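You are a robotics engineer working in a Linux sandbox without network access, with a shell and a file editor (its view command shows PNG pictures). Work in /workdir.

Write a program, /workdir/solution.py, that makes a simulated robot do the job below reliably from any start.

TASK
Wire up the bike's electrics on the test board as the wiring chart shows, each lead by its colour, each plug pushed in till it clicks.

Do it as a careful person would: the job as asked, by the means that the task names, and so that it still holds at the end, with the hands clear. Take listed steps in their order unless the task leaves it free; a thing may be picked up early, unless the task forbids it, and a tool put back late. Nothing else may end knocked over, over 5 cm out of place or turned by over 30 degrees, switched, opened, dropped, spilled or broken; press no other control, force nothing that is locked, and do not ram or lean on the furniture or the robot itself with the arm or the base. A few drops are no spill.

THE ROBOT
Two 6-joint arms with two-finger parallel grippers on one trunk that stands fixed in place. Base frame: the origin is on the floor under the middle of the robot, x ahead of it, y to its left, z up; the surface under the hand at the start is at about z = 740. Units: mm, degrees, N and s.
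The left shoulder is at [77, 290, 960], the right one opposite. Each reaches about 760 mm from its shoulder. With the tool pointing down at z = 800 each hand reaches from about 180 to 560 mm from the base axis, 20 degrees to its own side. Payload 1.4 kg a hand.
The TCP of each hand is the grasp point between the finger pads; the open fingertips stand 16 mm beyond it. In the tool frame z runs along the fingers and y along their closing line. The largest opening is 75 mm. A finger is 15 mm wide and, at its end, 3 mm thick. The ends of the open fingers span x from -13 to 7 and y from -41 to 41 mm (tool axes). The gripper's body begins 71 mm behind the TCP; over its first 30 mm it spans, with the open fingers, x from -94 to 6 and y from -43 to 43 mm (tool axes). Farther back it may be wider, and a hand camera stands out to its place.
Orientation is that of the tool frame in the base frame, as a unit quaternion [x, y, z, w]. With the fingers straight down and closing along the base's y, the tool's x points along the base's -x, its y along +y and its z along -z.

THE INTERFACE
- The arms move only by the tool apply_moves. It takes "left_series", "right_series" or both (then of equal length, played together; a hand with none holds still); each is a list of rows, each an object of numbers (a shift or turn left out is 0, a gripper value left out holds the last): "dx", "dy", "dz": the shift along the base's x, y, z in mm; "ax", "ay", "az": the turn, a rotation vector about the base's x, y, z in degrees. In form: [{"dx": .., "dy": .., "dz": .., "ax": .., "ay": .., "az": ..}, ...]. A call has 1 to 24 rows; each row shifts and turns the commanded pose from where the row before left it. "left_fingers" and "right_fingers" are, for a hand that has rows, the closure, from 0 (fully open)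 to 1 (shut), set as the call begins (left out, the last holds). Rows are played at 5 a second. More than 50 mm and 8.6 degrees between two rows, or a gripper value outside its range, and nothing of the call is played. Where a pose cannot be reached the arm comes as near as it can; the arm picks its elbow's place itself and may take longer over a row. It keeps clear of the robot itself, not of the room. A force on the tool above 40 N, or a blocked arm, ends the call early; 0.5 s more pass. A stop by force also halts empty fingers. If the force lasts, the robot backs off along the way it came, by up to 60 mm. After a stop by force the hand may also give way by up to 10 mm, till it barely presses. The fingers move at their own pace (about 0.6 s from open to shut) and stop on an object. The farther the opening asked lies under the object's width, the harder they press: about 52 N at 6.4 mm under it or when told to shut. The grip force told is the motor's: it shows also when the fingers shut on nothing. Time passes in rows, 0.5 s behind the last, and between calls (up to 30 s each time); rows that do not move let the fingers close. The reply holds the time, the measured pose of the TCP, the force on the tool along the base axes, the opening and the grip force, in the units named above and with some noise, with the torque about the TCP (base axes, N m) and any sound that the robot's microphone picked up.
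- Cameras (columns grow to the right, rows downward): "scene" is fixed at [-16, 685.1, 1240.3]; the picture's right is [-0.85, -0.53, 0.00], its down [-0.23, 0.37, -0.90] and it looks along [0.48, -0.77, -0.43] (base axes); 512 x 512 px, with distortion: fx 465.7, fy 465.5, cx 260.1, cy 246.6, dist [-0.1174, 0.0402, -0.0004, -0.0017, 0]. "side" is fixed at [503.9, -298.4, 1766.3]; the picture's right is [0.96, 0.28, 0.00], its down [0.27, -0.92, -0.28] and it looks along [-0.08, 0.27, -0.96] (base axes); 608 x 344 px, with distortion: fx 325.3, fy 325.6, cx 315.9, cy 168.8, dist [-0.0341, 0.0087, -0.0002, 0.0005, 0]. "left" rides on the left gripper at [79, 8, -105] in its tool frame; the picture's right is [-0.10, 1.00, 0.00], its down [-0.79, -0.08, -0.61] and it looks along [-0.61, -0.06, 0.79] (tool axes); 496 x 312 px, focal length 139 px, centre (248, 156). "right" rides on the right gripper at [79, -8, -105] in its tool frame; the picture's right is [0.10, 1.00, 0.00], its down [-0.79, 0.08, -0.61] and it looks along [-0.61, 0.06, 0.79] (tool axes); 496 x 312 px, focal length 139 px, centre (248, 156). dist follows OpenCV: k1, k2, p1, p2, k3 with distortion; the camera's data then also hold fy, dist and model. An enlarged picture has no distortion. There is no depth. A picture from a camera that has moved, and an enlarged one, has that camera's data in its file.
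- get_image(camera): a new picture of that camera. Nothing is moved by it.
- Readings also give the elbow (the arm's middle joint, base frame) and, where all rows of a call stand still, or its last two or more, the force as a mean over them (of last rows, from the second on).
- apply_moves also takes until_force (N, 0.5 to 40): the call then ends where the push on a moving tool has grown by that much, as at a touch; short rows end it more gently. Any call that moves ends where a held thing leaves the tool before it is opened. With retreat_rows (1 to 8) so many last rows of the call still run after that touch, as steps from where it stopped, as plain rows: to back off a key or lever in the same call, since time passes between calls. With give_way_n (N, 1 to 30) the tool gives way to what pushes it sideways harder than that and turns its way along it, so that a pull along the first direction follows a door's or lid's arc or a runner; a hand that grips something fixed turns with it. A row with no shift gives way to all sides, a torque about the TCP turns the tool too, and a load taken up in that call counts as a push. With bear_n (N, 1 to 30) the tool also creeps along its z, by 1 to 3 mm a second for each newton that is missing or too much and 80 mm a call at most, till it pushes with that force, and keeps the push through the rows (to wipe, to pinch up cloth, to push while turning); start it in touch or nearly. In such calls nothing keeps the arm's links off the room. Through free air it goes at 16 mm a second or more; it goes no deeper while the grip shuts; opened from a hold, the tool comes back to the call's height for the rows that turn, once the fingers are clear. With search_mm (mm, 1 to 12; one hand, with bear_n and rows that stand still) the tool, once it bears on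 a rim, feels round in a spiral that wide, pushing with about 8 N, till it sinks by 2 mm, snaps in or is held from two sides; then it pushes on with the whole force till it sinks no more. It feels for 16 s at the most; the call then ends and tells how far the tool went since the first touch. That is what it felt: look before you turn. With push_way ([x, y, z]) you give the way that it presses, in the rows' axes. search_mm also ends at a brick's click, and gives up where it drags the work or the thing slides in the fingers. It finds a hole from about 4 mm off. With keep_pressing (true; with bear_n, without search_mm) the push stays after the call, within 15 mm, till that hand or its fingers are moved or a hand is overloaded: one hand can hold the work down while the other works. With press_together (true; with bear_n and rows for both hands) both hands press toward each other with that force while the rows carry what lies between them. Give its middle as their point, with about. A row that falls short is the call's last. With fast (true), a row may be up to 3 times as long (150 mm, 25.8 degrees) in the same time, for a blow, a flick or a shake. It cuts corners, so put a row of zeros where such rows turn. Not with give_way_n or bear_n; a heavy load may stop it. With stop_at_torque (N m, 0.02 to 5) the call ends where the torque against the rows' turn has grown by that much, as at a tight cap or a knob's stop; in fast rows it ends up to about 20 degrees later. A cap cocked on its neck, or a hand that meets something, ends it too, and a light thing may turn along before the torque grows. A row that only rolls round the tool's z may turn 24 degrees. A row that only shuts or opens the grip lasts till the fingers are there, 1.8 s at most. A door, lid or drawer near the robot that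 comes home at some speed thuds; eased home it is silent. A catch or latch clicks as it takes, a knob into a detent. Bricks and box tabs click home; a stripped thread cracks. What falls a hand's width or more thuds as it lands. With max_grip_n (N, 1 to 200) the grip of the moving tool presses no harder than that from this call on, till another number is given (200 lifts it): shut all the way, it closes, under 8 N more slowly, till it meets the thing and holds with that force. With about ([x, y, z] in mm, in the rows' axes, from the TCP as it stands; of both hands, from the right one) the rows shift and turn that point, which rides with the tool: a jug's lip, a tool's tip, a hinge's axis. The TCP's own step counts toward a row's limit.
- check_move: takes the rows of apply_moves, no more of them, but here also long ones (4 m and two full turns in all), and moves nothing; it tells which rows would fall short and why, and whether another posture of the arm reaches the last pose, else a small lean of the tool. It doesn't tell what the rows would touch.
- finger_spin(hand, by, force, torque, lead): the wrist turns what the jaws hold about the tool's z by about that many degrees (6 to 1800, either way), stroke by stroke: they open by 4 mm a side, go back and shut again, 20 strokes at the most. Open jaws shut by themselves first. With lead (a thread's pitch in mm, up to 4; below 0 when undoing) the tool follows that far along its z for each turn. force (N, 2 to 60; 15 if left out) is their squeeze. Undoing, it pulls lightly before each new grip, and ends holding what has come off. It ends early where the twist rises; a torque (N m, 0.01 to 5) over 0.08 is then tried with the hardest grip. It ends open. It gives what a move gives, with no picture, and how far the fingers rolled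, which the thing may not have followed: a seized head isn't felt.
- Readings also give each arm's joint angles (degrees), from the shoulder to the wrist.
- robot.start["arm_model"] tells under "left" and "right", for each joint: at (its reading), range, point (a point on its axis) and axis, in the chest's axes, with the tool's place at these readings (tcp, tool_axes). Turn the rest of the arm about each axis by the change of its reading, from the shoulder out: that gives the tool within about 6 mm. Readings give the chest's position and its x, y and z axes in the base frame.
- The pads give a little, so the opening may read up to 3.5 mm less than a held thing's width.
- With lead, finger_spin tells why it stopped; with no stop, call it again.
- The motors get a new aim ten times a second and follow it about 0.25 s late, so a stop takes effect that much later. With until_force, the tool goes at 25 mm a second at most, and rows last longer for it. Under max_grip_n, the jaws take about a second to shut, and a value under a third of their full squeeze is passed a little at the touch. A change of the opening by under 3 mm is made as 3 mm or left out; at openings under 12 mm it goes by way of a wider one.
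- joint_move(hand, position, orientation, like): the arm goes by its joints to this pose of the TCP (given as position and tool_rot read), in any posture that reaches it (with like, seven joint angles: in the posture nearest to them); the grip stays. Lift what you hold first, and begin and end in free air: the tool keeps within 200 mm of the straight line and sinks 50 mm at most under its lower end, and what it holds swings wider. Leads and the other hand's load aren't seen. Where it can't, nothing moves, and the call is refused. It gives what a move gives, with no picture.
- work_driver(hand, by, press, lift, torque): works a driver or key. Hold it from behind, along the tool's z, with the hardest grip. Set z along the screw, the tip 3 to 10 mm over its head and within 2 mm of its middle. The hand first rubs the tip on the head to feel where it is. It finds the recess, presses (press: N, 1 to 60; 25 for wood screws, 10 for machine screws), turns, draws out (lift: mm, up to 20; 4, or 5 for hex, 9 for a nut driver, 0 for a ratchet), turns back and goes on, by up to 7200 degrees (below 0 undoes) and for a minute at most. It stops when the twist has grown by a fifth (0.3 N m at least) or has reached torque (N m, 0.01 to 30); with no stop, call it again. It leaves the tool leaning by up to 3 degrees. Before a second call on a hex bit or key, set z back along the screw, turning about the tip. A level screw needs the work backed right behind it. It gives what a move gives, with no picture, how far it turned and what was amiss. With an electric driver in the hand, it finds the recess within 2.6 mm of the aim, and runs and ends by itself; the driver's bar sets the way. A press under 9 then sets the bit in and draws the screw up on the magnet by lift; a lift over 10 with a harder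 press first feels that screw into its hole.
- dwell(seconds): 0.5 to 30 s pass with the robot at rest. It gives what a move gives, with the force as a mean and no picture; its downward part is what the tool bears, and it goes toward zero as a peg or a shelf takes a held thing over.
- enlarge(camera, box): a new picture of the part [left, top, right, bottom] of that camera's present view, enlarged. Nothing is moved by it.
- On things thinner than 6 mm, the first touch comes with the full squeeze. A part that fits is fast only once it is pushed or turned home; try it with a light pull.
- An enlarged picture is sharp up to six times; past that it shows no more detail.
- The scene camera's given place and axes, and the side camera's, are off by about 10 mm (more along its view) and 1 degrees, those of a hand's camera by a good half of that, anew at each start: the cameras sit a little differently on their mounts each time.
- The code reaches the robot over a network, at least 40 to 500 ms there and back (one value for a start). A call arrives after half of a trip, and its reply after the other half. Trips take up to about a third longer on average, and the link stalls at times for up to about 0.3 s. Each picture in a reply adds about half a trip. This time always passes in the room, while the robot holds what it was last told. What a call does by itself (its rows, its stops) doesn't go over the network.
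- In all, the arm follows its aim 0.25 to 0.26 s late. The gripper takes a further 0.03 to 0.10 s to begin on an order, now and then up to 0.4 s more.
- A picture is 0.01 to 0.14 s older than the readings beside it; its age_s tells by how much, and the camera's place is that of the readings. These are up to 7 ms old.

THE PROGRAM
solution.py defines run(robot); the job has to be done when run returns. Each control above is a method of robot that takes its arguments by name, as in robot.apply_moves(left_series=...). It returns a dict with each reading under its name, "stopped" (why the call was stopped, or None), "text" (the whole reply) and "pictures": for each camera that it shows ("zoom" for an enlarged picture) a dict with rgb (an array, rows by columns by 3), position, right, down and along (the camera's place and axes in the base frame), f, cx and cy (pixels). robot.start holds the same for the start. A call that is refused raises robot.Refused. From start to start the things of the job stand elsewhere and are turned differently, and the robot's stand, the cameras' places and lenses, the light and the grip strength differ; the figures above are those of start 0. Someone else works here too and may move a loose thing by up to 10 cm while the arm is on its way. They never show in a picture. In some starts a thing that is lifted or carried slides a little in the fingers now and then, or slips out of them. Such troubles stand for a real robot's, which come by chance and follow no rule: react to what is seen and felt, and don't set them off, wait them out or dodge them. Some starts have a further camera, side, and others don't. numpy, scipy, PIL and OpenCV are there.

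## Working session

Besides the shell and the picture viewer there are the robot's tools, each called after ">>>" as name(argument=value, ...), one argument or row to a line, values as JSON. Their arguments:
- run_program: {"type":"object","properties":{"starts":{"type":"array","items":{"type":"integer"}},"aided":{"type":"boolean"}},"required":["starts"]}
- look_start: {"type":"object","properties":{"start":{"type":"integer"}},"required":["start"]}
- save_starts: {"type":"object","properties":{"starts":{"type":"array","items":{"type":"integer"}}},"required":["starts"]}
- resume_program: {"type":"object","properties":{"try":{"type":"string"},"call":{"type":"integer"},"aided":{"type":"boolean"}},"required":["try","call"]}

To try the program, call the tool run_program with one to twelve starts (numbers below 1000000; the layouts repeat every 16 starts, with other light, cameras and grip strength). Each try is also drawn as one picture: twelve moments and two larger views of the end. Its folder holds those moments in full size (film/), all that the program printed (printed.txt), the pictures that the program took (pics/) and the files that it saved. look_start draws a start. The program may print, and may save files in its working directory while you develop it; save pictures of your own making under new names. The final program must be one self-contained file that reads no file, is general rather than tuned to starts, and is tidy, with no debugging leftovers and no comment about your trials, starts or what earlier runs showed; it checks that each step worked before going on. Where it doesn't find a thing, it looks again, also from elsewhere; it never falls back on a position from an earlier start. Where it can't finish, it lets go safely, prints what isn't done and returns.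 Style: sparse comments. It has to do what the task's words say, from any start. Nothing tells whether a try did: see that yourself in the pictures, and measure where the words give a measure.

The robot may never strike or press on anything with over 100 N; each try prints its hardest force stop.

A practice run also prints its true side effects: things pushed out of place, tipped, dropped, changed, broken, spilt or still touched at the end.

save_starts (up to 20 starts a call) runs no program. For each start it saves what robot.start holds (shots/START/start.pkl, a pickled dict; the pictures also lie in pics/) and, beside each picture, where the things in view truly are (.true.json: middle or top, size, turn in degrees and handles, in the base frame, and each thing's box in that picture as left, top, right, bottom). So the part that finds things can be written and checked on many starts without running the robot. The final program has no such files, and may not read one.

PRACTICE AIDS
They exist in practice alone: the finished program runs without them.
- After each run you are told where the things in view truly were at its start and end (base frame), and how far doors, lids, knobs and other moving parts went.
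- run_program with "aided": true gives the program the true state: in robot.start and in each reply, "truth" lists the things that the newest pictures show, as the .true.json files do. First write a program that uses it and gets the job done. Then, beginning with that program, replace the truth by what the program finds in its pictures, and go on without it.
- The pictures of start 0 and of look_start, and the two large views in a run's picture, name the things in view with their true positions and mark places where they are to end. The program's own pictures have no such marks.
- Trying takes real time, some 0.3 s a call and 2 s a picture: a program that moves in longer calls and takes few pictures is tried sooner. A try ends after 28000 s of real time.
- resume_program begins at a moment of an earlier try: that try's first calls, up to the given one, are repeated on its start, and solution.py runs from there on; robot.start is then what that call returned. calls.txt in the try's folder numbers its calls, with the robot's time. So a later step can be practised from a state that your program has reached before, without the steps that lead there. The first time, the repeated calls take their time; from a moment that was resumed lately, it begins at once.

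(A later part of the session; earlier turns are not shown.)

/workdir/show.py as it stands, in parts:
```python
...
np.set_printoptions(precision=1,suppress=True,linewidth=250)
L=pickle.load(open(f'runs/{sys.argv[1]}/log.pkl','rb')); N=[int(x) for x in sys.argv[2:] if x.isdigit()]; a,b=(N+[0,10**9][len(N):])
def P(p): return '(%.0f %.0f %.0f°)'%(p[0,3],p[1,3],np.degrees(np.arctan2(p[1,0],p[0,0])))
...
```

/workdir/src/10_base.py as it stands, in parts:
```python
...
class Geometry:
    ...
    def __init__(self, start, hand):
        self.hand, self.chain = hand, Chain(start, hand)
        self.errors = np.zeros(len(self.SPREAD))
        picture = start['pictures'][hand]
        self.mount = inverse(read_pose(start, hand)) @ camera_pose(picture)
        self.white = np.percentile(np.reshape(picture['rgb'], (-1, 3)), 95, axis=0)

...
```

>>> run_program(
  starts=[1,2,4,5,6,8,9,11],
  aided=true,
)

```text
start 1: the program ran to its end; ended at 368 s after 215 calls; force stops 14, the hardest at 40 N; side effects: loom green lead a is still touched; picture: runs/017_start1/film.png
truly, at the start (base frame, mm): white lead middle [330.0, 78.0, 742.0]; white plug middle [443.0, 66.0, 746.0], turned -108.0 degrees; white plug middle [428.0, 20.0, 746.0], turned -108.0 degrees; purple lead middle [253.0, -332.0, 741.0]; purple plug middle [360.0, -289.0, 746.0], turned -78.0 degrees; purple plug middle [362.0, -333.0, 747.0], turned -75.0 degrees; orange lead middle [347.0, 297.0, 742.0]; orange plug middle [460.0, 296.0, 746.0], turned -103.0 degrees; orange plug middle [449.0, 249.0, 746.0], turned -103.0 degrees; red lead middle [285.0, -168.0, 743.0]; red plug middle [381.0, -159.0, 747.0], turned -111.0 degrees; red plug middle [406.0, -205.0, 746.0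], turned -95.0 degrees; yellow lead middle [336.0, 180.0, 742.0]; yellow plug middle [447.0, 201.0, 746.0], turned -91.0 degrees; yellow plug middle [446.0, 153.0, 746.0], turned -91.0 degrees; blue lead middle [337.0, -384.0, 743.0]
truly, at the end (base frame, mm): white lead middle [330.0, 78.0, 742.0]; white plug middle [443.0, 66.0, 746.0], turned -108.0 degrees; white plug middle [428.0, 20.0, 746.0], turned -108.0 degrees; purple lead middle [253.0, -332.0, 741.0]; purple plug middle [360.0, -289.0, 746.0], turned -78.0 degrees; purple plug middle [362.0, -333.0, 747.0], turned -75.0 degrees; orange lead middle [347.0, 297.0, 742.0]; orange plug middle [460.0, 296.0, 746.0], turned -103.0 degrees; orange plug middle [449.0, 249.0, 746.0], turned -103.0 degrees; red lead middle [416.0, -93.0, 744.0]; red plug middle [433.0, -194.0, 746.0], turned 21.0 degrees; red plug middle [401.0, -205.0, 748.0], turned -17.0 degrees; yellow lead middle [336.0, 180.0, 742.0]; yellow plug middle [447.0, 201.0, 746.0], turned -91.0 degrees; yellow plug middle [446.0, 153.0, 746.0], turned -91.0 degrees; blue lead middle [336.0, -388.0, 743.0]
capped

start 2: the program ran to its end; ended at 323 s after 215 calls; force stops 0; side effects: loom orange lead a is still touched; loom green lead is still touched; picture: runs/017_start2/film.png
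truly, at the start (base frame, mm): white lead middle [311.0, 81.0, 742.0]; white plug middle [419.0, 113.0, 746.0], turned -86.0 degrees; white plug middle [423.0, 65.0, 746.0], turned -86.0 degrees; purple lead middle [275.0, -198.0, 742.0]; purple plug middle [387.0, -187.0, 746.0], turned -97.0 degrees; purple plug middle [382.0, -235.0, 746.0], turned -97.0 degrees; orange lead middle [320.0, 379.0, 742.0]; orange plug middle [430.0, 407.0, 746.0], turned -88.0 degrees; orange plug middle [432.0, 359.0, 746.0], turned -88.0 degrees; red lead middle [335.0, -38.0, 743.0]; red plug middle [448.0, -53.0, 746.0], turned -104.0 degrees; red plug middle [431.0, -97.0, 746.0], turned -110.0 degrees; yellow lead middle [336.0, 229.0, 742.0]; yellow plug middle [437.0, 279.0, 746.0], turned -76.0 degrees; yellow plug middle [449.0, 232.0, 746.0], turned -76.0 degrees; blue lead middle [304.0, -280.0, 742.0]
truly, at the end (base frame, mm): white lead middle [311.0, 81.0, 742.0]; white plug middle [419.0, 113.0, 746.0], turned -86.0 degrees; white plug middle [423.0, 65.0, 746.0], turned -86.0 degrees; purple lead middle [275.0, -198.0, 742.0]; purple plug middle [387.0, -187.0, 746.0], turned -97.0 degrees; purple plug middle [382.0, -235.0, 746.0], turned -97.0 degrees; orange lead middle [325.0, 22.0, 767.0]; orange plug middle [463.0, 30.0, 778.0], turned -90.0 degrees; orange plug middle [311.0, 138.0, 746.0], turned -176.0 degrees; red lead middle [341.0, -113.0, 756.0]; red plug middle [441.0, -63.0, 746.0], turned -115.0 degrees; red plug middle [451.0, -106.0, 746.0], turned -76.0 degrees; yellow lead middle [336.0, 229.0, 742.0]; yellow plug middle [437.0, 279.0, 746.0], turned -76.0 degrees; yellow plug middle [449.0, 232.0, 746.0], turned -76.0 degrees; blue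 lead middle [380.0, -220.0, 770.0]
capped

start 4: the program ran to its end; ended at 366 s after 215 calls; force stops 0; side effects: none; picture: runs/017_start4/film.png
truly, at the start (base frame, mm): white lead middle [296.0, -27.0, 742.0]; white plug middle [402.0, 15.0, 746.0], turned -81.0 degrees; white plug middle [409.0, -32.0, 746.0], turned -81.0 degrees; purple lead middle [257.0, -362.0, 742.0]; purple plug middle [368.0, -340.0, 746.0], turned -91.0 degrees; purple plug middle [367.0, -388.0, 746.0], turned -91.0 degrees; orange lead middle [265.0, 209.0, 742.0]; orange plug middle [377.0, 221.0, 746.0], turned -96.0 degrees; orange plug middle [372.0, 173.0, 746.0], turned -96.0 degrees; red lead middle [316.0, -214.0, 742.0]; red plug middle [429.0, -217.0, 746.0], turned -103.0 degrees; red plug middle [418.0, -263.0, 746.0], turned -103.0 degrees; yellow lead middle [280.0, 129.0, 742.0]; yellow plug middle [393.0, 128.0, 746.0], turned -103.0 degrees; yellow plug middle [382.0, 81.0, 746.0], turned -103.0 degrees; blue lead middle [312.0, -480.0, 742.0]
truly, at the end (base frame, mm): white lead middle [296.0, -27.0, 742.0]; white plug middle [402.0, 15.0, 746.0], turned -81.0 degrees; white plug middle [409.0, -32.0, 746.0], turned -81.0 degrees; purple lead middle [371.0, 102.0, 759.0]; purple plug middle [479.0, 138.0, 779.0], turned -90.0 degrees; purple plug middle [479.0, 70.0, 778.0], turned -90.0 degrees; orange lead middle [265.0, 209.0, 742.0]; orange plug middle [377.0, 221.0, 746.0], turned -96.0 degrees; orange plug middle [372.0, 173.0, 746.0], turned -96.0 degrees; red lead middle [318.0, -207.0, 742.0]; red plug middle [429.0, -217.0, 746.0], turned -104.0 degrees; red plug middle [418.0, -263.0, 746.0], turned -105.0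 degrees; yellow lead middle [385.0, -276.0, 782.0]; yellow plug middle [273.0, -282.0, 746.0], turned -109.0 degrees; yellow plug middle [479.0, -185.0, 778.0], turned -90.0 degrees; blue lead middle [312.0, -480.0, 742.0]
capped

start 5: the program ran to its end; ended at 330 s after 215 calls; force stops 12, the hardest at 40 N; side effects: none; picture: runs/017_start5/film.png
truly, at the start (base frame, mm): white lead middle [336.0, 169.0, 742.0]; white plug middle [449.0, 155.0, 746.0], turned -110.0 degrees; white plug middle [432.0, 110.0, 746.0], turned -110.0 degrees; purple lead middle [395.0, -161.0, 742.0]; purple plug middle [498.0, -206.0, 746.0], turned -125.0 degrees; purple plug middle [470.0, -245.0, 746.0], turned -125.0 degrees; orange lead middle [384.0, 396.0, 742.0]; orange plug middle [497.0, 385.0, 746.0], turned -108.0 degrees; orange plug middle [482.0, 339.0, 746.0], turned -108.0 degrees; red lead middle [252.0, -29.0, 741.0]; red plug middle [364.0, -45.0, 746.0], turned -110.0 degrees; red plug middle [348.0, -90.0, 746.0], turned -110.0 degrees; yellow lead middle [336.0, 240.0, 742.0]; yellow plug middle [448.0, 258.0, 746.0], turned -93.0 degrees; yellow plug middle [446.0, 210.0, 746.0], turned -93.0 degrees; blue lead middle [349.0, -338.0, 742.0]
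truly, at the end (base frame, mm): white lead middle [336.0, 169.0, 742.0]; white plug middle [449.0, 155.0, 746.0], turned -110.0 degrees; white plug middle [432.0, 110.0, 746.0], turned -110.0 degrees; purple lead middle [395.0, -161.0, 742.0]; purple plug middle [498.0, -206.0, 746.0], turned -125.0 degrees; purple plug middle [470.0, -245.0, 746.0], turned -125.0 degrees; orange lead middle [384.0, 396.0, 742.0]; orange plug middle [497.0, 385.0, 746.0], turned -108.0 degrees; orange plug middle [482.0, 339.0, 746.0], turned -108.0 degrees; red lead middle [252.0, -29.0, 741.0]; red plug middle [364.0, -45.0, 746.0], turned -110.0 degrees; red plug middle [348.0, -90.0, 746.0], turned -110.0 degrees; yellow lead middle [336.0, 240.0, 742.0]; yellow plug middle [448.0, 258.0, 746.0], turned -93.0 degrees; yellow plug middle [446.0, 210.0, 746.0], turned -93.0 degrees; blue lead middle [435.0, -219.0, 768.0]
capped

start 6: the program ran to its end; ended at 291 s after 215 calls; force stops 7, the hardest at 40 N; side effects: loom green lead b is still touched; picture: runs/017_start6/film.png
truly, at the start (base frame, mm): white lead middle [384.0, -28.0, 742.0]; white plug middle [472.0, 44.0, 746.0], turned -63.0 degrees; white plug middle [494.0, 1.0, 746.0], turned -63.0 degrees; purple lead middle [308.0, -252.0, 742.0]; purple plug middle [414.0, -214.0, 746.0], turned -83.0 degrees; purple plug middle [420.0, -262.0, 746.0], turned -83.0 degrees; orange lead middle [349.0, 329.0, 742.0]; orange plug middle [459.0, 305.0, 746.0], turned -115.0 degrees; orange plug middle [439.0, 261.0, 746.0], turned -115.0 degrees; red lead middle [368.0, -178.0, 742.0]; red plug middle [478.0, -150.0, 746.0], turned -88.0 degrees; red plug middle [479.0, -198.0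, 746.0], turned -88.0 degrees; yellow lead middle [355.0, 128.0, 742.0]; yellow plug middle [467.0, 139.0, 746.0], turned -96.0 degrees; yellow plug middle [462.0, 92.0, 746.0], turned -96.0 degrees; blue lead middle [385.0, -382.0, 742.0]
truly, at the end (base frame, mm): white lead middle [384.0, -28.0, 742.0]; white plug middle [472.0, 44.0, 746.0], turned -63.0 degrees; white plug middle [494.0, 1.0, 746.0], turned -63.0 degrees; purple lead middle [308.0, -251.0, 742.0]; purple plug middle [414.0, -214.0, 746.0], turned -83.0 degrees; purple plug middle [420.0, -261.0, 746.0], turned -84.0 degrees; orange lead middle [349.0, 329.0, 742.0]; orange plug middle [459.0, 305.0, 746.0], turned -115.0 degrees; orange plug middle [439.0, 261.0, 746.0], turned -115.0 degrees; red lead middle [368.0, -178.0, 742.0]; red plug middle [478.0, -150.0, 746.0], turned -88.0 degrees; red plug middle [479.0, -198.0, 746.0], turned -88.0 degrees; yellow lead middle [355.0, 128.0, 742.0]; yellow plug middle [467.0, 139.0, 746.0], turned -96.0 degrees; yellow plug middle [462.0, 92.0, 746.0], turned -96.0 degrees; blue lead middle [385.0, -382.0, 742.0]
capped

start 8: the program ran to its end; ended at 337 s after 215 calls; force stops 3, the hardest at 40 N; side effects: loom blue lead a is still touched; picture: runs/017_start8/film.png
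truly, at the start (base frame, mm): white lead middle [310.0, 159.0, 742.0]; white plug middle [422.0, 151.0, 746.0], turned -107.0 degrees; white plug middle [409.0, 105.0, 746.0], turned -107.0 degrees; purple lead middle [296.0, -180.0, 744.0]; purple plug middle [403.0, -220.0, 746.0], turned -124.0 degrees; purple plug middle [374.0, -259.0, 746.0], turned -121.0 degrees; orange lead middle [283.0, 389.0, 742.0]; orange plug middle [395.0, 400.0, 746.0], turned -96.0 degrees; orange plug middle [390.0, 352.0, 746.0], turned -97.0 degrees; red lead middle [270.0, -152.0, 743.0]; red plug middle [361.0, -90.0, 746.0], turned -71.0 degrees; red plug middle [386.0, -137.0, 746.0], turned -75.0 degrees; yellow lead middle [299.0, 241.0, 742.0]; yellow plug middle [404.0, 282.0, 746.0], turned -81.0 degrees; yellow plug middle [412.0, 235.0, 746.0], turned -81.0 degrees; blue lead middle [305.0, -333.0, 742.0]
truly, at the end (base frame, mm): white lead middle [310.0, 159.0, 742.0]; white plug middle [422.0, 151.0, 746.0], turned -107.0 degrees; white plug middle [409.0, 105.0, 746.0], turned -107.0 degrees; purple lead middle [358.0, -144.0, 745.0]; purple plug middle [401.0, -237.0, 746.0], turned 36.0 degrees; purple plug middle [365.0, -255.0, 747.0], turned -6.0 degrees; orange lead middle [283.0, 389.0, 742.0]; orange plug middle [395.0, 400.0, 746.0], turned -96.0 degrees; orange plug middle [390.0, 352.0, 746.0], turned -97.0 degrees; red lead middle [383.0, -13.0, 770.0]; red plug middle [479.0, -78.0, 778.0], turned 53.0 degrees; red plug middle [479.0, 73.0, 778.0], turned -90.0 degrees; yellow lead middle [297.0, 244.0, 742.0]; yellow plug middle [397.0, 280.0, 746.0], turned -88.0 degrees; yellow plug middle [415.0, 233.0, 746.0], turned -84.0 degrees; blue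 lead middle [369.0, -212.0, 769.0]
capped

start 9: the program ran to its end; ended at 345 s after 215 calls; force stops 0; side effects: none; picture: runs/017_start9/film.png
truly, at the start (base frame, mm): white lead middle [342.0, 54.0, 742.0]; white plug middle [450.0, 80.0, 746.0], turned -88.0 degrees; white plug middle [454.0, 40.0, 746.0], turned -91.0 degrees; purple lead middle [377.0, -309.0, 742.0]; purple plug middle [489.0, -304.0, 746.0], turned -100.0 degrees; purple plug middle [481.0, -352.0, 746.0], turned -100.0 degrees; orange lead middle [363.0, 309.0, 742.0]; orange plug middle [476.0, 317.0, 746.0], turned -98.0 degrees; orange plug middle [469.0, 270.0, 746.0], turned -98.0 degrees; red lead middle [388.0, -187.0, 742.0]; red plug middle [500.0, -174.0, 746.0], turned -96.0 degrees; red plug middle [495.0, -222.0, 746.0], turned -96.0 degrees; yellow lead middle [345.0, 123.0, 742.0]; yellow plug middle [450.0, 174.0, 746.0], turned -73.0 degrees; yellow plug middle [454.0, 129.0, 746.0], turned -76.0 degrees; blue lead middle [333.0, -421.0, 742.0]
truly, at the end (base frame, mm): white lead middle [342.0, 54.0, 742.0]; white plug middle [450.0, 80.0, 746.0], turned -88.0 degrees; white plug middle [454.0, 40.0, 746.0], turned -91.0 degrees; purple lead middle [377.0, -309.0, 742.0]; purple plug middle [489.0, -304.0, 746.0], turned -100.0 degrees; purple plug middle [481.0, -352.0, 746.0], turned -100.0 degrees; orange lead middle [363.0, 309.0, 742.0]; orange plug middle [476.0, 317.0, 746.0], turned -98.0 degrees; orange plug middle [469.0, 270.0, 746.0], turned -98.0 degrees; red lead middle [395.0, -21.0, 767.0]; red plug middle [397.0, -135.0, 746.0], turned 78.0 degrees; red plug middle [529.0, -27.0, 778.0], turned -90.0 degrees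; yellow lead middle [345.0, 123.0, 742.0]; yellow plug middle [450.0, 174.0, 746.0], turned -73.0 degrees; yellow plug middle [454.0, 129.0, 746.0], turned -76.0 degrees; blue lead middle [436.0, -321.0, 765.0]
capped

start 11: the program ran to its end; ended at 354 s after 215 calls; force stops 0; side effects: none; picture: runs/017_start11/film.png
truly, at the start (base frame, mm): white lead middle [385.0, 16.0, 742.0]; white plug middle [498.0, 23.0, 746.0], turned -99.0 degrees; white plug middle [491.0, -25.0, 746.0], turned -99.0 degrees; purple lead middle [263.0, -410.0, 742.0]; purple plug middle [339.0, -324.0, 746.0], turned -53.0 degrees; purple plug middle [364.0, -363.0, 746.0], turned -55.0 degrees; orange lead middle [385.0, 294.0, 742.0]; orange plug middle [500.0, 282.0, 746.0], turned -115.0 degrees; orange plug middle [479.0, 238.0, 746.0], turned -115.0 degrees; red lead middle [383.0, -229.0, 742.0]; red plug middle [494.0, -205.0, 746.0], turned -90.0 degrees; red plug middle [493.0, -253.0, 746.0], turned -90.0 degrees; yellow lead middle [393.0, 124.0, 742.0]; yellow plug middle [504.0, 148.0, 746.0], turned -90.0 degrees; yellow plug middle [504.0, 100.0, 746.0], turned -90.0 degrees; blue lead middle [338.0, -464.0, 744.0]
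truly, at the end (base frame, mm): white lead middle [385.0, 18.0, 742.0]; white plug middle [498.0, 23.0, 746.0], turned -99.0 degrees; white plug middle [491.0, -25.0, 746.0], turned -99.0 degrees; purple lead middle [391.0, 44.0, 752.0]; purple plug middle [413.0, 138.0, 746.0], turned -57.0 degrees; purple plug middle [529.0, 70.0, 778.0], turned -90.0 degrees; orange lead middle [385.0, 294.0, 742.0]; orange plug middle [500.0, 282.0, 746.0], turned -115.0 degrees; orange plug middle [479.0, 238.0, 746.0], turned -115.0 degrees; red lead middle [431.0, -156.0, 768.0]; red plug middle [529.0, -228.0, 778.0], turned -35.0 degrees; red plug middle [529.0, -77.0, 778.0], turned -90.0 degrees; yellow lead middle [427.0, -263.0, 760.0]; yellow plug middle [529.0, -334.0, 778.0], turned 90.0 degrees; yellow plug middle [529.0, -185.0, 778.0], turned 90.0 degrees; blue lead middle [380.0, -373.0, 742.0]
capped
```

```bash
cd /workdir && cat > brief.py <<'E'
"""python3 brief.py RUNPREFIX [starts]: one line of events per try"""
import sys,pickle,glob,numpy as np
def P(p): return '(%.0f,%.0f,%.0f)'%(p[0,3],p[1,3],np.degrees(np.arctan2(p[1,0],p[0,0])))
ds=sorted(glob.glob(f'runs/{sys.argv[1]}_start*'),key=lambda d:int(d.split('start')[1]))
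for d in ds:
    if len(sys.argv)>2 and d.split('start')[1] not in sys.argv[2:]: continue
    L=pickle.load(open(d+'/log.pkl','rb')); n=k=0; o=[]
    for e in L[1:]:
        if e[0]!='note':
            n+=1; r=e[2]; k+=len(r.get('pictures',{})); last=r
            if r.get('stopped'): o.append('STOP')
            h=str(r.get('heard') or '')
            for w in('pop','thud'):
                if w in h: o.append(w.upper())
            if 'leant' in r.get('text',''): o.append('LEANT')
            continue
        t,x=e[1:]
        if t=='take': o.append(f"| {n}p{k-1} {x['colour'][0]}{x['hand'][0].upper()}{x['socket']}")
        if t=='tug': o.append(f"| {n}p{k-1} TUG{x['colour'][0]}{x['length']}")
        if t=='try': o.append(('ok' if x['clicked'] else 'x')+str(len(x['trace'])-5)+'(%.0f)'%x['trace'][4][0])
        if t=='put': o.append('put')
        if t=='empty': o.append(f"EMPTY{x['socket']}")
        if t=='trouble': o.append(f"[{n} {x['text'][:46].replace('the ','')}]")
    print(d.split('start')[1],f"n={n} t={last.get('t',0):.0f} cpu={last.get('cpu',0):.0f}",' '.join(o)); print()
E
python3 brief.py 017
```

```text
1 n=215 t=368 cpu=8 | 42p22 gR13 ok1(8) | 78p29 TUGg112 | 95p33 gR11 STOP x2(10) STOP STOP STOP x3(10) STOP STOP STOP x3(10) STOP STOP STOP x3(10) STOP STOP STOP x3(10) STOP x1(7) [170 green plug did not go in] put | 178p37 gR11 [186 fingers did not close on green plug al] | 190p40 TUGg184 | 207p44 gR11

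2 n=215 t=323 cpu=11 | 40p21 bR9 ok1(7) | 68p27 TUGb112 [77 right hand out of reach, approached as far as ] | 80p29 bR12 ok1(8) | 106p33 TUGg106 | 127p38 gR11 [133 fingers did not get down beside green ] | 139p42 gR11 [141 something lies on or beside green plug] | 143p44 TUGg106 [155 right hand out of reach, approached as far as ] | 160p48 gR11 [167 fingers did not get down beside green ] | 173p52 gR11 [187 green plug did not go in] put THUD | 194p58 oL6

4 n=215 t=366 cpu=10 | 42p22 yR7 ok1(5) | 72p28 TUGy112 [81 right hand out of reach, approached as far as ] | 84p30 TUGy106 [93 right hand out of reach, approached as far as ] | 96p32 TUGy88 [104 right hand out of reach, approached as far as ] | 107p34 TUGy124 [119 right hand out of reach, approached as far as ] | 122p37 TUGy106 [133 right hand out of reach, approached as far as ] | 136p40 TUGp106 [139 right hand out of reach, approached as far as ] | 145p43 pR2 ok1(7) | 180p50 TUGp106 [187 fingers did not close on purple cord a] | 191p52 pL1 ok1(8)

5 n=215 t=330 cpu=8 | 40p21 bR9 ok1(7) | 71p27 TUGb88 | 87p31 bR12 STOP STOP x3(7) STOP STOP STOP x3(7) STOP x1(3) STOP x1(6) STOP x1(6) STOP STOP STOP x3(6) [159 blue plug did not go in] put | 167p35 bR12 STOP [170 stopped in row 3 (right hand): force on th] | 174p37 TUGb106 [180 fingers did not close on blue cord alo] | 184p39 bR12 STOP ok2(6) | 209p43 TUGg106

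6 n=215 t=291 cpu=7 | 42p22 gR11 [60 green plug did not go in] put | 67p28 gR11 STOP [79 stopped in row 1 (right hand): force on th] | 83p32 gR11 x1(5) x1(5) STOP x1(2) STOP x1(5) STOP x1(6) STOP STOP STOP x3(7) [160 green plug did not go in] put STOP | 167p39 gR11 x1(5) x1(5)

8 n=215 t=337 cpu=10 | 40p21 rR5 ok1(6) | 69p27 TUGr124 [81 left hand out of reach, approached as far as t] | 85p30 rR8 ok1(6) | 112p34 TUGy106 [119 fingers did not close on yellow cord a] | 125p37 yL7 STOP [131 stopped in row 1 (left hand): force on the] | 137p41 yL7 STOP [143 stopped in row 7 (left hand): force on the] | 147p43 TUGy106 [154 fingers did not close on yellow cord a] | 160p46 yL7 STOP [166 stopped in row 1 (left hand): force on the] | 171p49 bR9 ok1(6) | 200p55 bR12

9 n=215 t=345 cpu=9 | 40p21 bR9 ok1(5) | 69p27 TUGb94 | 85p31 bR12 ok1(6) | 110p35 TUGg106 [117 fingers did not close on green cord al] | 123p38 gR11 ok1(8) | 152p44 gR13 ok1(7) | 177p48 rR5 ok1(6) | 211p55 TUGr106

11 n=215 t=354 cpu=8 | 38p21 rR5 ok1(8) | 72p28 TUGr106 [80 fingers did not close on red cord alon] | 84p30 rR8 ok1(6) | 111p34 TUGy106 | 130p39 yR7 ok1(8) | 161p45 yR10 ok1(8) | 186p50 pR2 ok1(11)
```

```bash
cd /workdir && ls && wc -l src/* && cat mk.sh dev/log.py dev/e1.py
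```

```text
aims.py
brief.py
dev
errm.py
geo.pkl
geo.py
geo2.py
geo3.py
grab.py
kin.py
lib.py
mk.sh
mont.py
old
pics
pics.py
runs
sel.py
sfm.py
shots
show.py
solution.py
src
start0
state.py
surv
t1.py
t10.py
t11.py
t12.py
t13.py
t14.py
t15.py
t16.py
t17.py
t18.py
t19.py
t2.py
t20.py
t21.py
t22.py
t23.py
t24.py
t25.py
t26.py
t27.py
t28.py
t29.py
t3.py
t30.py
t31.py
t32.py
t33.py
t34.py
t35.py
t36.py
t4.py
t5.py
t6.py
t7.py
t8.py
t9.py
truecam.pkl
v
  239 src/10_base.py
  207 src/20_board.py
  291 src/30_plug.py
  163 src/40_arm.py
   90 src/50_survey.py
  224 src/60_hand.py
  299 src/70_job.py
 1513 total
#!/bin/bash
cat src/*.py "$@" dev/log.py > solution.py
python3 -c "import ast;ast.parse(open('solution.py').read())"


import pickle as _pickle, traceback as _traceback, time as _time
LOG = []
CAP = globals().get('CAP', 850)
HOOK = globals().get('HOOK', lambda kind, data: None)
FORCE_TUG = globals().get('FORCE_TUG', lambda job, colour: False)
class _End(BaseException): pass
def note(kind, **data):
    LOG.append(('note', kind, data))
    HOOK(kind, data)
class Logged:
    def __init__(self, robot):
        self.robot, self.start, self.Refused = robot, robot.start, robot.Refused
        self.n = 0
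        LOG.append(('start', {}, self.strip(robot.start)))
    def strip(self, r):
        r = dict(r)
        r['pictures'] = {k: {a: b for a, b in p.items() if a != 'rgb'} for k, p in r.get('pictures', {}).items()}
        r['cpu'] = _time.process_time()
        return r
    def __getattr__(self, name):
        def call(**kw):
            if self.n >= CAP: raise _End()
            try:
                r = getattr(self.robot, name)(**kw)
            except self.Refused as e:
                LOG.append((name, kw, {'refused': str(e)}))
                raise
            self.n += 1
            LOG.append((name, kw, self.strip(r)))
            return r
        return call
_run = run
def run(robot):
    global ROBOT
    ROBOT = Logged(robot)
    try:
        _run(ROBOT)
    except _End:
        print('capped')
    except Exception:
        print(_traceback.format_exc()[-900:])
    finally:
        _pickle.dump(LOG, open('log.pkl', 'wb'))

CAP = 215
_tugged = set()
def FORCE_TUG(job, colour):
    if len(job.filled) in (1, 2) and len(job.filled) not in _tugged:
        _tugged.add(len(job.filled)); return True
def HOOK(kind, data):
    if kind in ('hanging', 'landed'):
        ROBOT.get_image(camera='scene')
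```

```bash
cd /workdir && cat src/10_base.py src/40_arm.py
```

```text
"""Wires the test board: reads the chart, then plugs each lead into the two sockets of its colour."""
import collections
import contextlib
import copy
import itertools

import cv2
import numpy as np
from scipy import ndimage
from scipy.optimize import least_squares
from scipy.signal import find_peaks
from scipy.spatial.transform import Rotation

HANDS = ('left', 'right')
SIDE = {'left': 1, 'right': -1}
UP = np.array([0., 0., 1.])
WIDTH, HEIGHT = 496, 312
FOCAL = 138.8
BENCH = 740.

# The board: sockets along its front, from the lamp's end.
SOCKETS = np.array([0, 90.3, 157.8, 200.75, 243.75, 305, 348, 413.25, 456.25, 518.9, 561.9, 624.4, 667.4, 742.3])
SOCKET_HEIGHT = 38.
HOLE_RADIUS = 3.25
WALL_GAP = 85.
# The fingertip corner that the hand camera sees outermost: x, y beyond the pad, z (tool frame).
TIP = np.array([6.5, 3.2, 14.7])
TOE = np.array([5.6, 0., 15.6])


class Trouble(Exception):
    """A step did not work out."""


def unit(v):
    return v / np.linalg.norm(v, axis=-1, keepdims=True)


def rot(vector):
    return Rotation.from_rotvec(vector).as_matrix()


def rot_log(matrix):
    return Rotation.from_matrix(matrix).as_rotvec()


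def turn(axis, degrees):
    return rot(np.eye(3)['xyz'.index(axis)] * np.radians(degrees))


def wrap(degrees):
    return (degrees + 180) % 360 - 180


def heading(v):
    return np.degrees(np.arctan2(v[1], v[0]))


def way(degrees):
    return np.array([np.cos(np.radians(degrees)), np.sin(np.radians(degrees)), 0.])


def pose(position, axes):
    out = np.zeros(np.shape(axes)[:-2] + (4, 4))
    out[..., :3, :3], out[..., :3, 3], out[..., 3, 3] = axes, position, 1
    return out


def nudge(six):
    return pose(six[:3], rot(np.radians(six[3:6])))


def difference(a, b):
    return np.r_[a[:3, 3] - b[:3, 3], np.degrees(rot_log(a[:3, :3] @ b[:3, :3].T))]


def displaced(frame, step):
    return pose(frame[:3, 3] + step[:3], rot(np.radians(step[3:])) @ frame[:3, :3])


def shifted(frame, shift):
    return pose(frame[:3, 3] + shift, frame[:3, :3])


def distance(a, b):
    return np.linalg.norm(a[:2, 3] - b[:2, 3])


def inverse(frame):
    return np.linalg.inv(frame)


def apply(frame, points):
    return np.asarray(points, float) @ frame[:3, :3].T + frame[:3, 3]


def tool(position, yaw, tilt, lean=0.):
    """Tool pose with the fingers tilted from straight down toward the heading yaw, and leaned to its left."""
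    return pose(position, turn('z', yaw) @ turn('x', lean) @ turn('y', -tilt) @ np.diag([-1., 1., -1.]))


def sample(image, points):
    flat = np.asarray(points, np.float32).reshape(-1, 2) - np.float32(.5)
    count = len(flat)
    grid = np.zeros(((count // 512 + 1) * 512, 2), np.float32)
    grid[:count] = flat
    out = cv2.remap(image, grid.reshape(-1, 512, 2), None, cv2.INTER_LINEAR, borderMode=cv2.BORDER_REPLICATE)
    return out.reshape((-1,) + image.shape[2:])[:count].reshape(np.shape(points)[:-1] + image.shape[2:])


def inside(points, margin=0):
    return ((points > margin) & (points < [WIDTH - margin, HEIGHT - margin])).all(-1)


class Chain:
    """Kinematics of one arm."""
    JOINTS = [0, 1, 3, 4, 5, 6]

    def __init__(self, start, hand):
        model, origin = start['arm_model'][hand], np.array(start['chest position'])
        self.at = np.radians(model['at'])[self.JOINTS]
        self.range = np.radians(model['range'])[self.JOINTS]
        self.point = np.array(model['point'])[self.JOINTS] + origin
        self.axis = unit(np.array(model['axis'])[self.JOINTS])
        self.cross = np.array([np.cross(np.eye(3), a) for a in self.axis])
        self.home = pose(model['tcp'] + origin, Rotation.from_matrix(np.transpose(model['tool_axes'])).as_matrix())

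    def links(self, q):
        angle = (np.asarray(q) - self.at)[..., None, None]
        axes = np.eye(3) + np.sin(angle) * self.cross + (1 - np.cos(angle)) * (self.cross @ self.cross)
        frames = pose(self.point - (axes @ self.point[..., None])[..., 0], axes)
        for j in range(1, 6):
            frames[..., j, :, :] = frames[..., j - 1, :, :] @ frames[..., j, :, :]
        return frames

    def forward(self, q):
        return self.links(q)[..., 5, :, :] @ self.home

    def joints(self, q):
        frames = self.links(q)
        return (np.einsum('jab,jb->ja', frames[:, :3, :3], self.point) + frames[:, :3, 3],
                np.einsum('jab,jb->ja', frames[:, :3, :3], self.axis), frames[5] @ self.home)

    def solve(self, target, q=None):
        """Joint angles for a pose, and by how much they miss it."""
        q = np.radians([20., 25, 100, 50, 90, 0]) if q is None else q
        weight = np.array([1, 1, 1, 200, 200, 200.])
        for _ in range(40):
            points, axes, now = self.joints(q)
            error = np.r_[target[:3, 3] - now[:3, 3], rot_log(target[:3, :3] @ now[:3, :3].T)] * weight
            if np.linalg.norm(error) < .05:
                break
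            jac = np.r_[np.cross(axes, now[:3, 3] - points).T, axes.T] * weight[:, None]
            step = jac.T @ np.linalg.solve(jac @ jac.T + 100 * np.eye(6), error)
            q = np.clip(q + step * min(1, .4 / np.abs(step).max()), *self.range.T)
        return q, np.linalg.norm(error)


class Geometry:
    """What one arm's readings mean: errors of its tool, camera seat, base and joints."""
    TOOL, SEAT, BASE, JOINTS = slice(0, 6), slice(6, 12), slice(12, 15), slice(15, 33)
    SPREAD = np.array([5, 4, 5, .3, .3, .3] + [7, 7, 9, .6, .6, .6] + [3, 3, 4] + [1, 1, 1, 2.5, 2.5, 2.5] + [.3] * 12)

    def __init__(self, start, hand):
        self.hand, self.chain = hand, Chain(start, hand)
        self.errors = np.zeros(len(self.SPREAD))
        picture = start['pictures'][hand]
        self.mount = inverse(read_pose(start, hand)) @ camera_pose(picture)
        self.white = np.percentile(np.reshape(picture['rgb'], (-1, 3)), 95, axis=0)

    def joint_errors(self, q, errors):
        offset, sine, cosine = errors[self.JOINTS].reshape(3, 6)
        return np.radians(offset + sine * np.sin(2 * q) + cosine * np.cos(2 * q))

    def true_tool(self, read, q, errors=None):
        e = self.errors if errors is None else errors
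        moved = self.chain.forward(q + self.joint_errors(q, e)) @ inverse(self.chain.forward(q))
        return pose(e[self.BASE], np.eye(3)) @ moved @ read @ nudge(e[self.TOOL])

    def flange(self, target):
        return pose(-self.errors[self.BASE], np.eye(3)) @ target @ inverse(nudge(self.errors[self.TOOL]))

    def reading_at(self, target):
        flange = self.flange(target)
        true, _ = self.chain.solve(flange)
        q = true - self.joint_errors(true - self.joint_errors(true, self.errors), self.errors)
        return self.chain.forward(q) @ inverse(self.chain.forward(true)) @ flange

    def seat(self, errors=None):
        e = (self.errors if errors is None else errors)[self.SEAT]
        return pose(self.mount[:3, 3] + e[:3], rot(np.radians(e[3:])) @ self.mount[:3, :3])


class View:
    """A hand camera's picture with the arm's state."""

    def __init__(self, picture, geometry, reading):
        hand = geometry.hand
        self.geometry, self.rgb = geometry, np.asarray(picture['rgb'])
        self.f, self.centre = picture['f'], np.array([picture['cx'], picture['cy']])
        self.q = np.radians(reading[hand + '_joint angles'])[Chain.JOINTS]
        self.opening = reading[hand + '_grip_width']
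        self.read = camera_pose(picture) @ inverse(geometry.mount)
        self.holes, self.tips, self.shades = {}, None, None
        self.update()

    def update(self):
        self.tool = self.geometry.true_tool(self.read, self.q)
        self.camera = self.tool @ self.geometry.seat()

    def project(self, points):
        local = (np.asarray(points) - self.camera[:3, 3]) @ self.camera[:3, :3]
        return local[..., :2] / np.maximum(local[..., 2:], 1.) * self.f + self.centre

    def scale(self, point):
        return self.f / max((point - self.camera[:3, 3]) @ self.camera[:3, 2], 1.)

    def flat(self, pixels):
        return (np.asarray(pixels, float) - self.centre) / self.f

    def rays(self, pixels):
        xy = self.flat(pixels)
        return np.concatenate([xy, np.ones_like(xy[..., :1])], -1) @ self.camera[:3, :3].T

    def on_level(self, pixels, z):
        rays = self.rays(pixels)
        return self.camera[:3, 3] + rays * (z - self.camera[2, 3]) / np.minimum(rays[..., 2:], -1e-3)

    def grey(self):
        return cv2.cvtColor(self.rgb, cv2.COLOR_RGB2GRAY).astype(np.float32)


def read_pose(reading, hand):
    return pose(reading[hand + '_position'], Rotation.from_quat(reading[hand + '_tool_rot']).as_matrix())


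def camera_pose(picture):
    axes = np.c_[picture['right'], picture['down'], picture['along']]
    return pose(picture['position'], Rotation.from_matrix(axes).as_matrix())


class Arm:
    """One arm, moved in terms of where its tool truly is."""
    STIFFNESS = np.array([80, 80, 80, 15, 10, 10.])
    THICKNESS = 66.

    def __init__(self, rig, hand):
        self.rig, self.hand, self.side = rig, hand, SIDE[hand]
        self.geometry = Geometry(rig.reading, hand)
        self.chain = self.geometry.chain
        self.aim = self.read

    @property
    def read(self):
        return read_pose(self.rig.reading, self.hand)

    @property
    def q(self):
        return np.radians(self.rig.reading[self.hand + '_joint angles'])[Chain.JOINTS]

    @property
    def tool(self):
        return self.geometry.true_tool(self.read, self.q)

    @property
    def opening(self):
        return self.rig.reading[self.hand + '_grip_width']

    def reaches(self, *targets):
        for target in targets:
            true, miss = self.chain.solve(self.geometry.flange(target))
            q = true - self.geometry.joint_errors(true, self.geometry.errors)
            slack = min((q - self.chain.range[:, 0]).min(), (self.chain.range[:, 1] - q).min())
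            if miss > 1 or slack < .1 or self.chain.joints(true)[0][2:, 1].min() < self.rig.wall + self.THICKNESS:
                return False
        return True

    def within_reach(self, target):
        """The pose itself, or one nearer to the place in front of the shoulder."""
        inward = ([330, self.chain.point[0, 1], target[2, 3]] - target[:3, 3]) / 16
        return next((near for near in (shifted(target, k * inward) for k in range(17)) if self.reaches(near)), target)

    def aloft(self, hook, place):
        """The pose that has a point of the tool at a place: the higher that is, the more level the fingers."""
        rise = np.clip((place[2] - BENCH - 50) / 410, 0, 1)
        hand = tool([0, 0, 0], heading(place - self.chain.point[0]) * min(3 * rise, 1), 35 + 53 * rise)
        return shifted(hand, place - hand[:3, :3] @ hook)

    def look(self, box):
        picture = self.rig.robot.enlarge(camera=self.hand, box=[int(b) for b in box])['pictures']['zoom']
        return View(picture, self.geometry, self.rig.reading)

    def look_at(self, points, margin):
        """An enlarged picture that holds the points with a margin in millimetres."""
        local = apply(inverse(self.tool @ self.geometry.seat()), np.reshape(points, (-1, 3)))
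        depth = np.maximum(local[:, 2:], 20)
        pixels = local[:, :2] / depth * FOCAL + [WIDTH / 2, HEIGHT / 2]
        low, high = (pixels - margin * FOCAL / depth).min(0), (pixels + margin * FOCAL / depth).max(0)
        size = np.array([WIDTH, HEIGHT]) * np.clip(((high - low) / [WIDTH, HEIGHT]).max(), .17, 1)
        corner = np.clip((low + high - size) / 2, 0, [WIDTH, HEIGHT] - size)
        return self.look(np.r_[corner, corner + size].round())

    def move(self, *targets, **options):
        self.rig.play({self: [self.geometry.reading_at(t) for t in targets]}, **options)

    def travel(self, target, **options):
        """Goes there over plugs and cords."""
        ends = [self.tool, target] if distance(self.tool, target) > 30 else []
        self.move(*[shifted(end, UP * (BENCH + 80 - end[2, 3])) for end in ends if end[2, 3] < BENCH + 80], target, **options)

    def sweep(self, targets):
        """Passes through the poses, gathering and losing speed over one swing of a hanging lead."""
        path = [self.aim] + [self.geometry.reading_at(t) for t in targets]
        gaps = np.array([difference(b, a) for a, b in zip(path, path[1:])])
        ends = np.r_[0, np.cumsum(np.maximum(np.linalg.norm(gaps[:, :3], axis=1) / 46, np.linalg.norm(gaps[:, 3:], axis=1) / 8) + 1e-6)]
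        count = int(max(min(1.5 * ends[-1] + 7, 24), ends[-1] + 7.5, 13))
        speed = np.minimum(np.minimum(np.arange(count), np.arange(count)[::-1]) + .5, 6.3)
        places = np.interp(np.cumsum(speed) / speed.sum() * ends[-1], ends, np.arange(len(ends)))
        legs = np.minimum(places.astype(int), len(gaps) - 1)
        self.rig.play({self: [displaced(path[k], gaps[k] * (t - k)) for k, t in zip(legs, places)]}, pace=49, still=0)

    def glide(self, target, **options):
        """A short step from free air that keeps what has been learnt about sag and friction."""
        self.rig.play({self: [displaced(self.aim, difference(self.geometry.reading_at(target), self.read))]}, **options)

    def settle(self, target, within=1., tries=2):
        for _ in range(tries):
            gap = difference(target, self.tool)
            if np.linalg.norm(gap[:3]) < within and np.linalg.norm(gap[3:]) < 1.5 * within:
                break
            self.glide(target)

    def grip(self, opening):
        self.rig.play({self: []}, still=4, opening=opening)

    def push(self, start, point, direction, forces, advances):
        """Presses a point of the tool straight along a direction, in spite of the soft wrist. Tells if it clicked."""
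        path = []
        for force, advance in zip(forces, advances):
            base = shifted(start, advance * direction)
            q, _ = self.chain.solve(base, self.q)
            points, axes, now = self.chain.joints(q)
            torque = np.cross(axes, apply(now, point) - points) @ direction * force / 1000
            path.append(self.chain.forward(q + torque / self.STIFFNESS) @ inverse(now) @ base)
        self.rig.send({self: rows_through([self.aim] + path, 49) + [np.zeros(6)] * 2})
        return 'snap' in self.rig.heard and 'pop' not in self.rig.heard


def rows_through(path, pace):
    rows = []
    for start, end in zip(path, path[1:]):
        gap = difference(end, start)
        count = int(max(np.linalg.norm(gap[:3]) / pace, np.linalg.norm(gap[3:]) / 8.3)) + 1
        rows += [gap / count] * count
    return rows


class Rig:
    """The robot's two arms and its latest reading."""

    def __init__(self, robot):
        self.robot, self.reading = robot, robot.start
        self.arms = [Arm(self, hand) for hand in HANDS]
        self.wall, self.heard, self.popped = -np.inf, '', False

    def send(self, steps, **options):
        """Plays rows. Returns why they were cut short, if they were."""
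        self.heard = ''
        for first in range(0, max(len(rows) for rows in steps.values()), 24):
            part = {arm: rows[first:first + 24] for arm, rows in steps.items()}
            series = {arm.hand + '_series': [dict(zip(('dx', 'dy', 'dz', 'ax', 'ay', 'az'), map(float, row))) for row in rows]
                      for arm, rows in part.items()}
            try:
                self.reading = self.robot.apply_moves(**series, **options)
            except self.robot.Refused as refusal:
                raise Trouble(str(refusal))
            self.heard += str(self.reading.get('heard'))
            self.popped |= 'pop' in self.heard
            hitch = self.reading['stopped'] or next((key for key in self.reading if 'out of reach' in key), None)
            for arm, rows in part.items():
                for row in rows:
                    arm.aim = displaced(arm.aim, row)
                if hitch:
                    arm.aim = arm.read
            if hitch:
                return hitch
        return None

    def play(self, paths, pace=40., still=1, opening=None):
        """Leads the arms through the poses, given as readings."""
        steps = {arm: rows_through([arm.aim] + path, pace) for arm, path in paths.items()}
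        total = max(len(rows) for rows in steps.values()) + still
        fingers = {} if opening is None else {arm.hand + '_fingers': 1 - opening / 75 for arm in paths}
        hitch = self.send({arm: rows + [np.zeros(6)] * (total - len(rows)) for arm, rows in steps.items()}, **fingers)
        for arm in paths:
            if np.linalg.norm(difference(arm.aim, arm.read)[:3]) > 40:
                arm.aim, hitch = arm.read, f'the {arm.hand} arm did not follow'
        if hitch:
            raise Trouble(hitch)

    def mirrored(self, x, y, z, tilt):
        self.play({arm: [arm.geometry.reading_at(tool([x, arm.side * y, z], 0, tilt))] for arm in self.arms}, opening=75)
```

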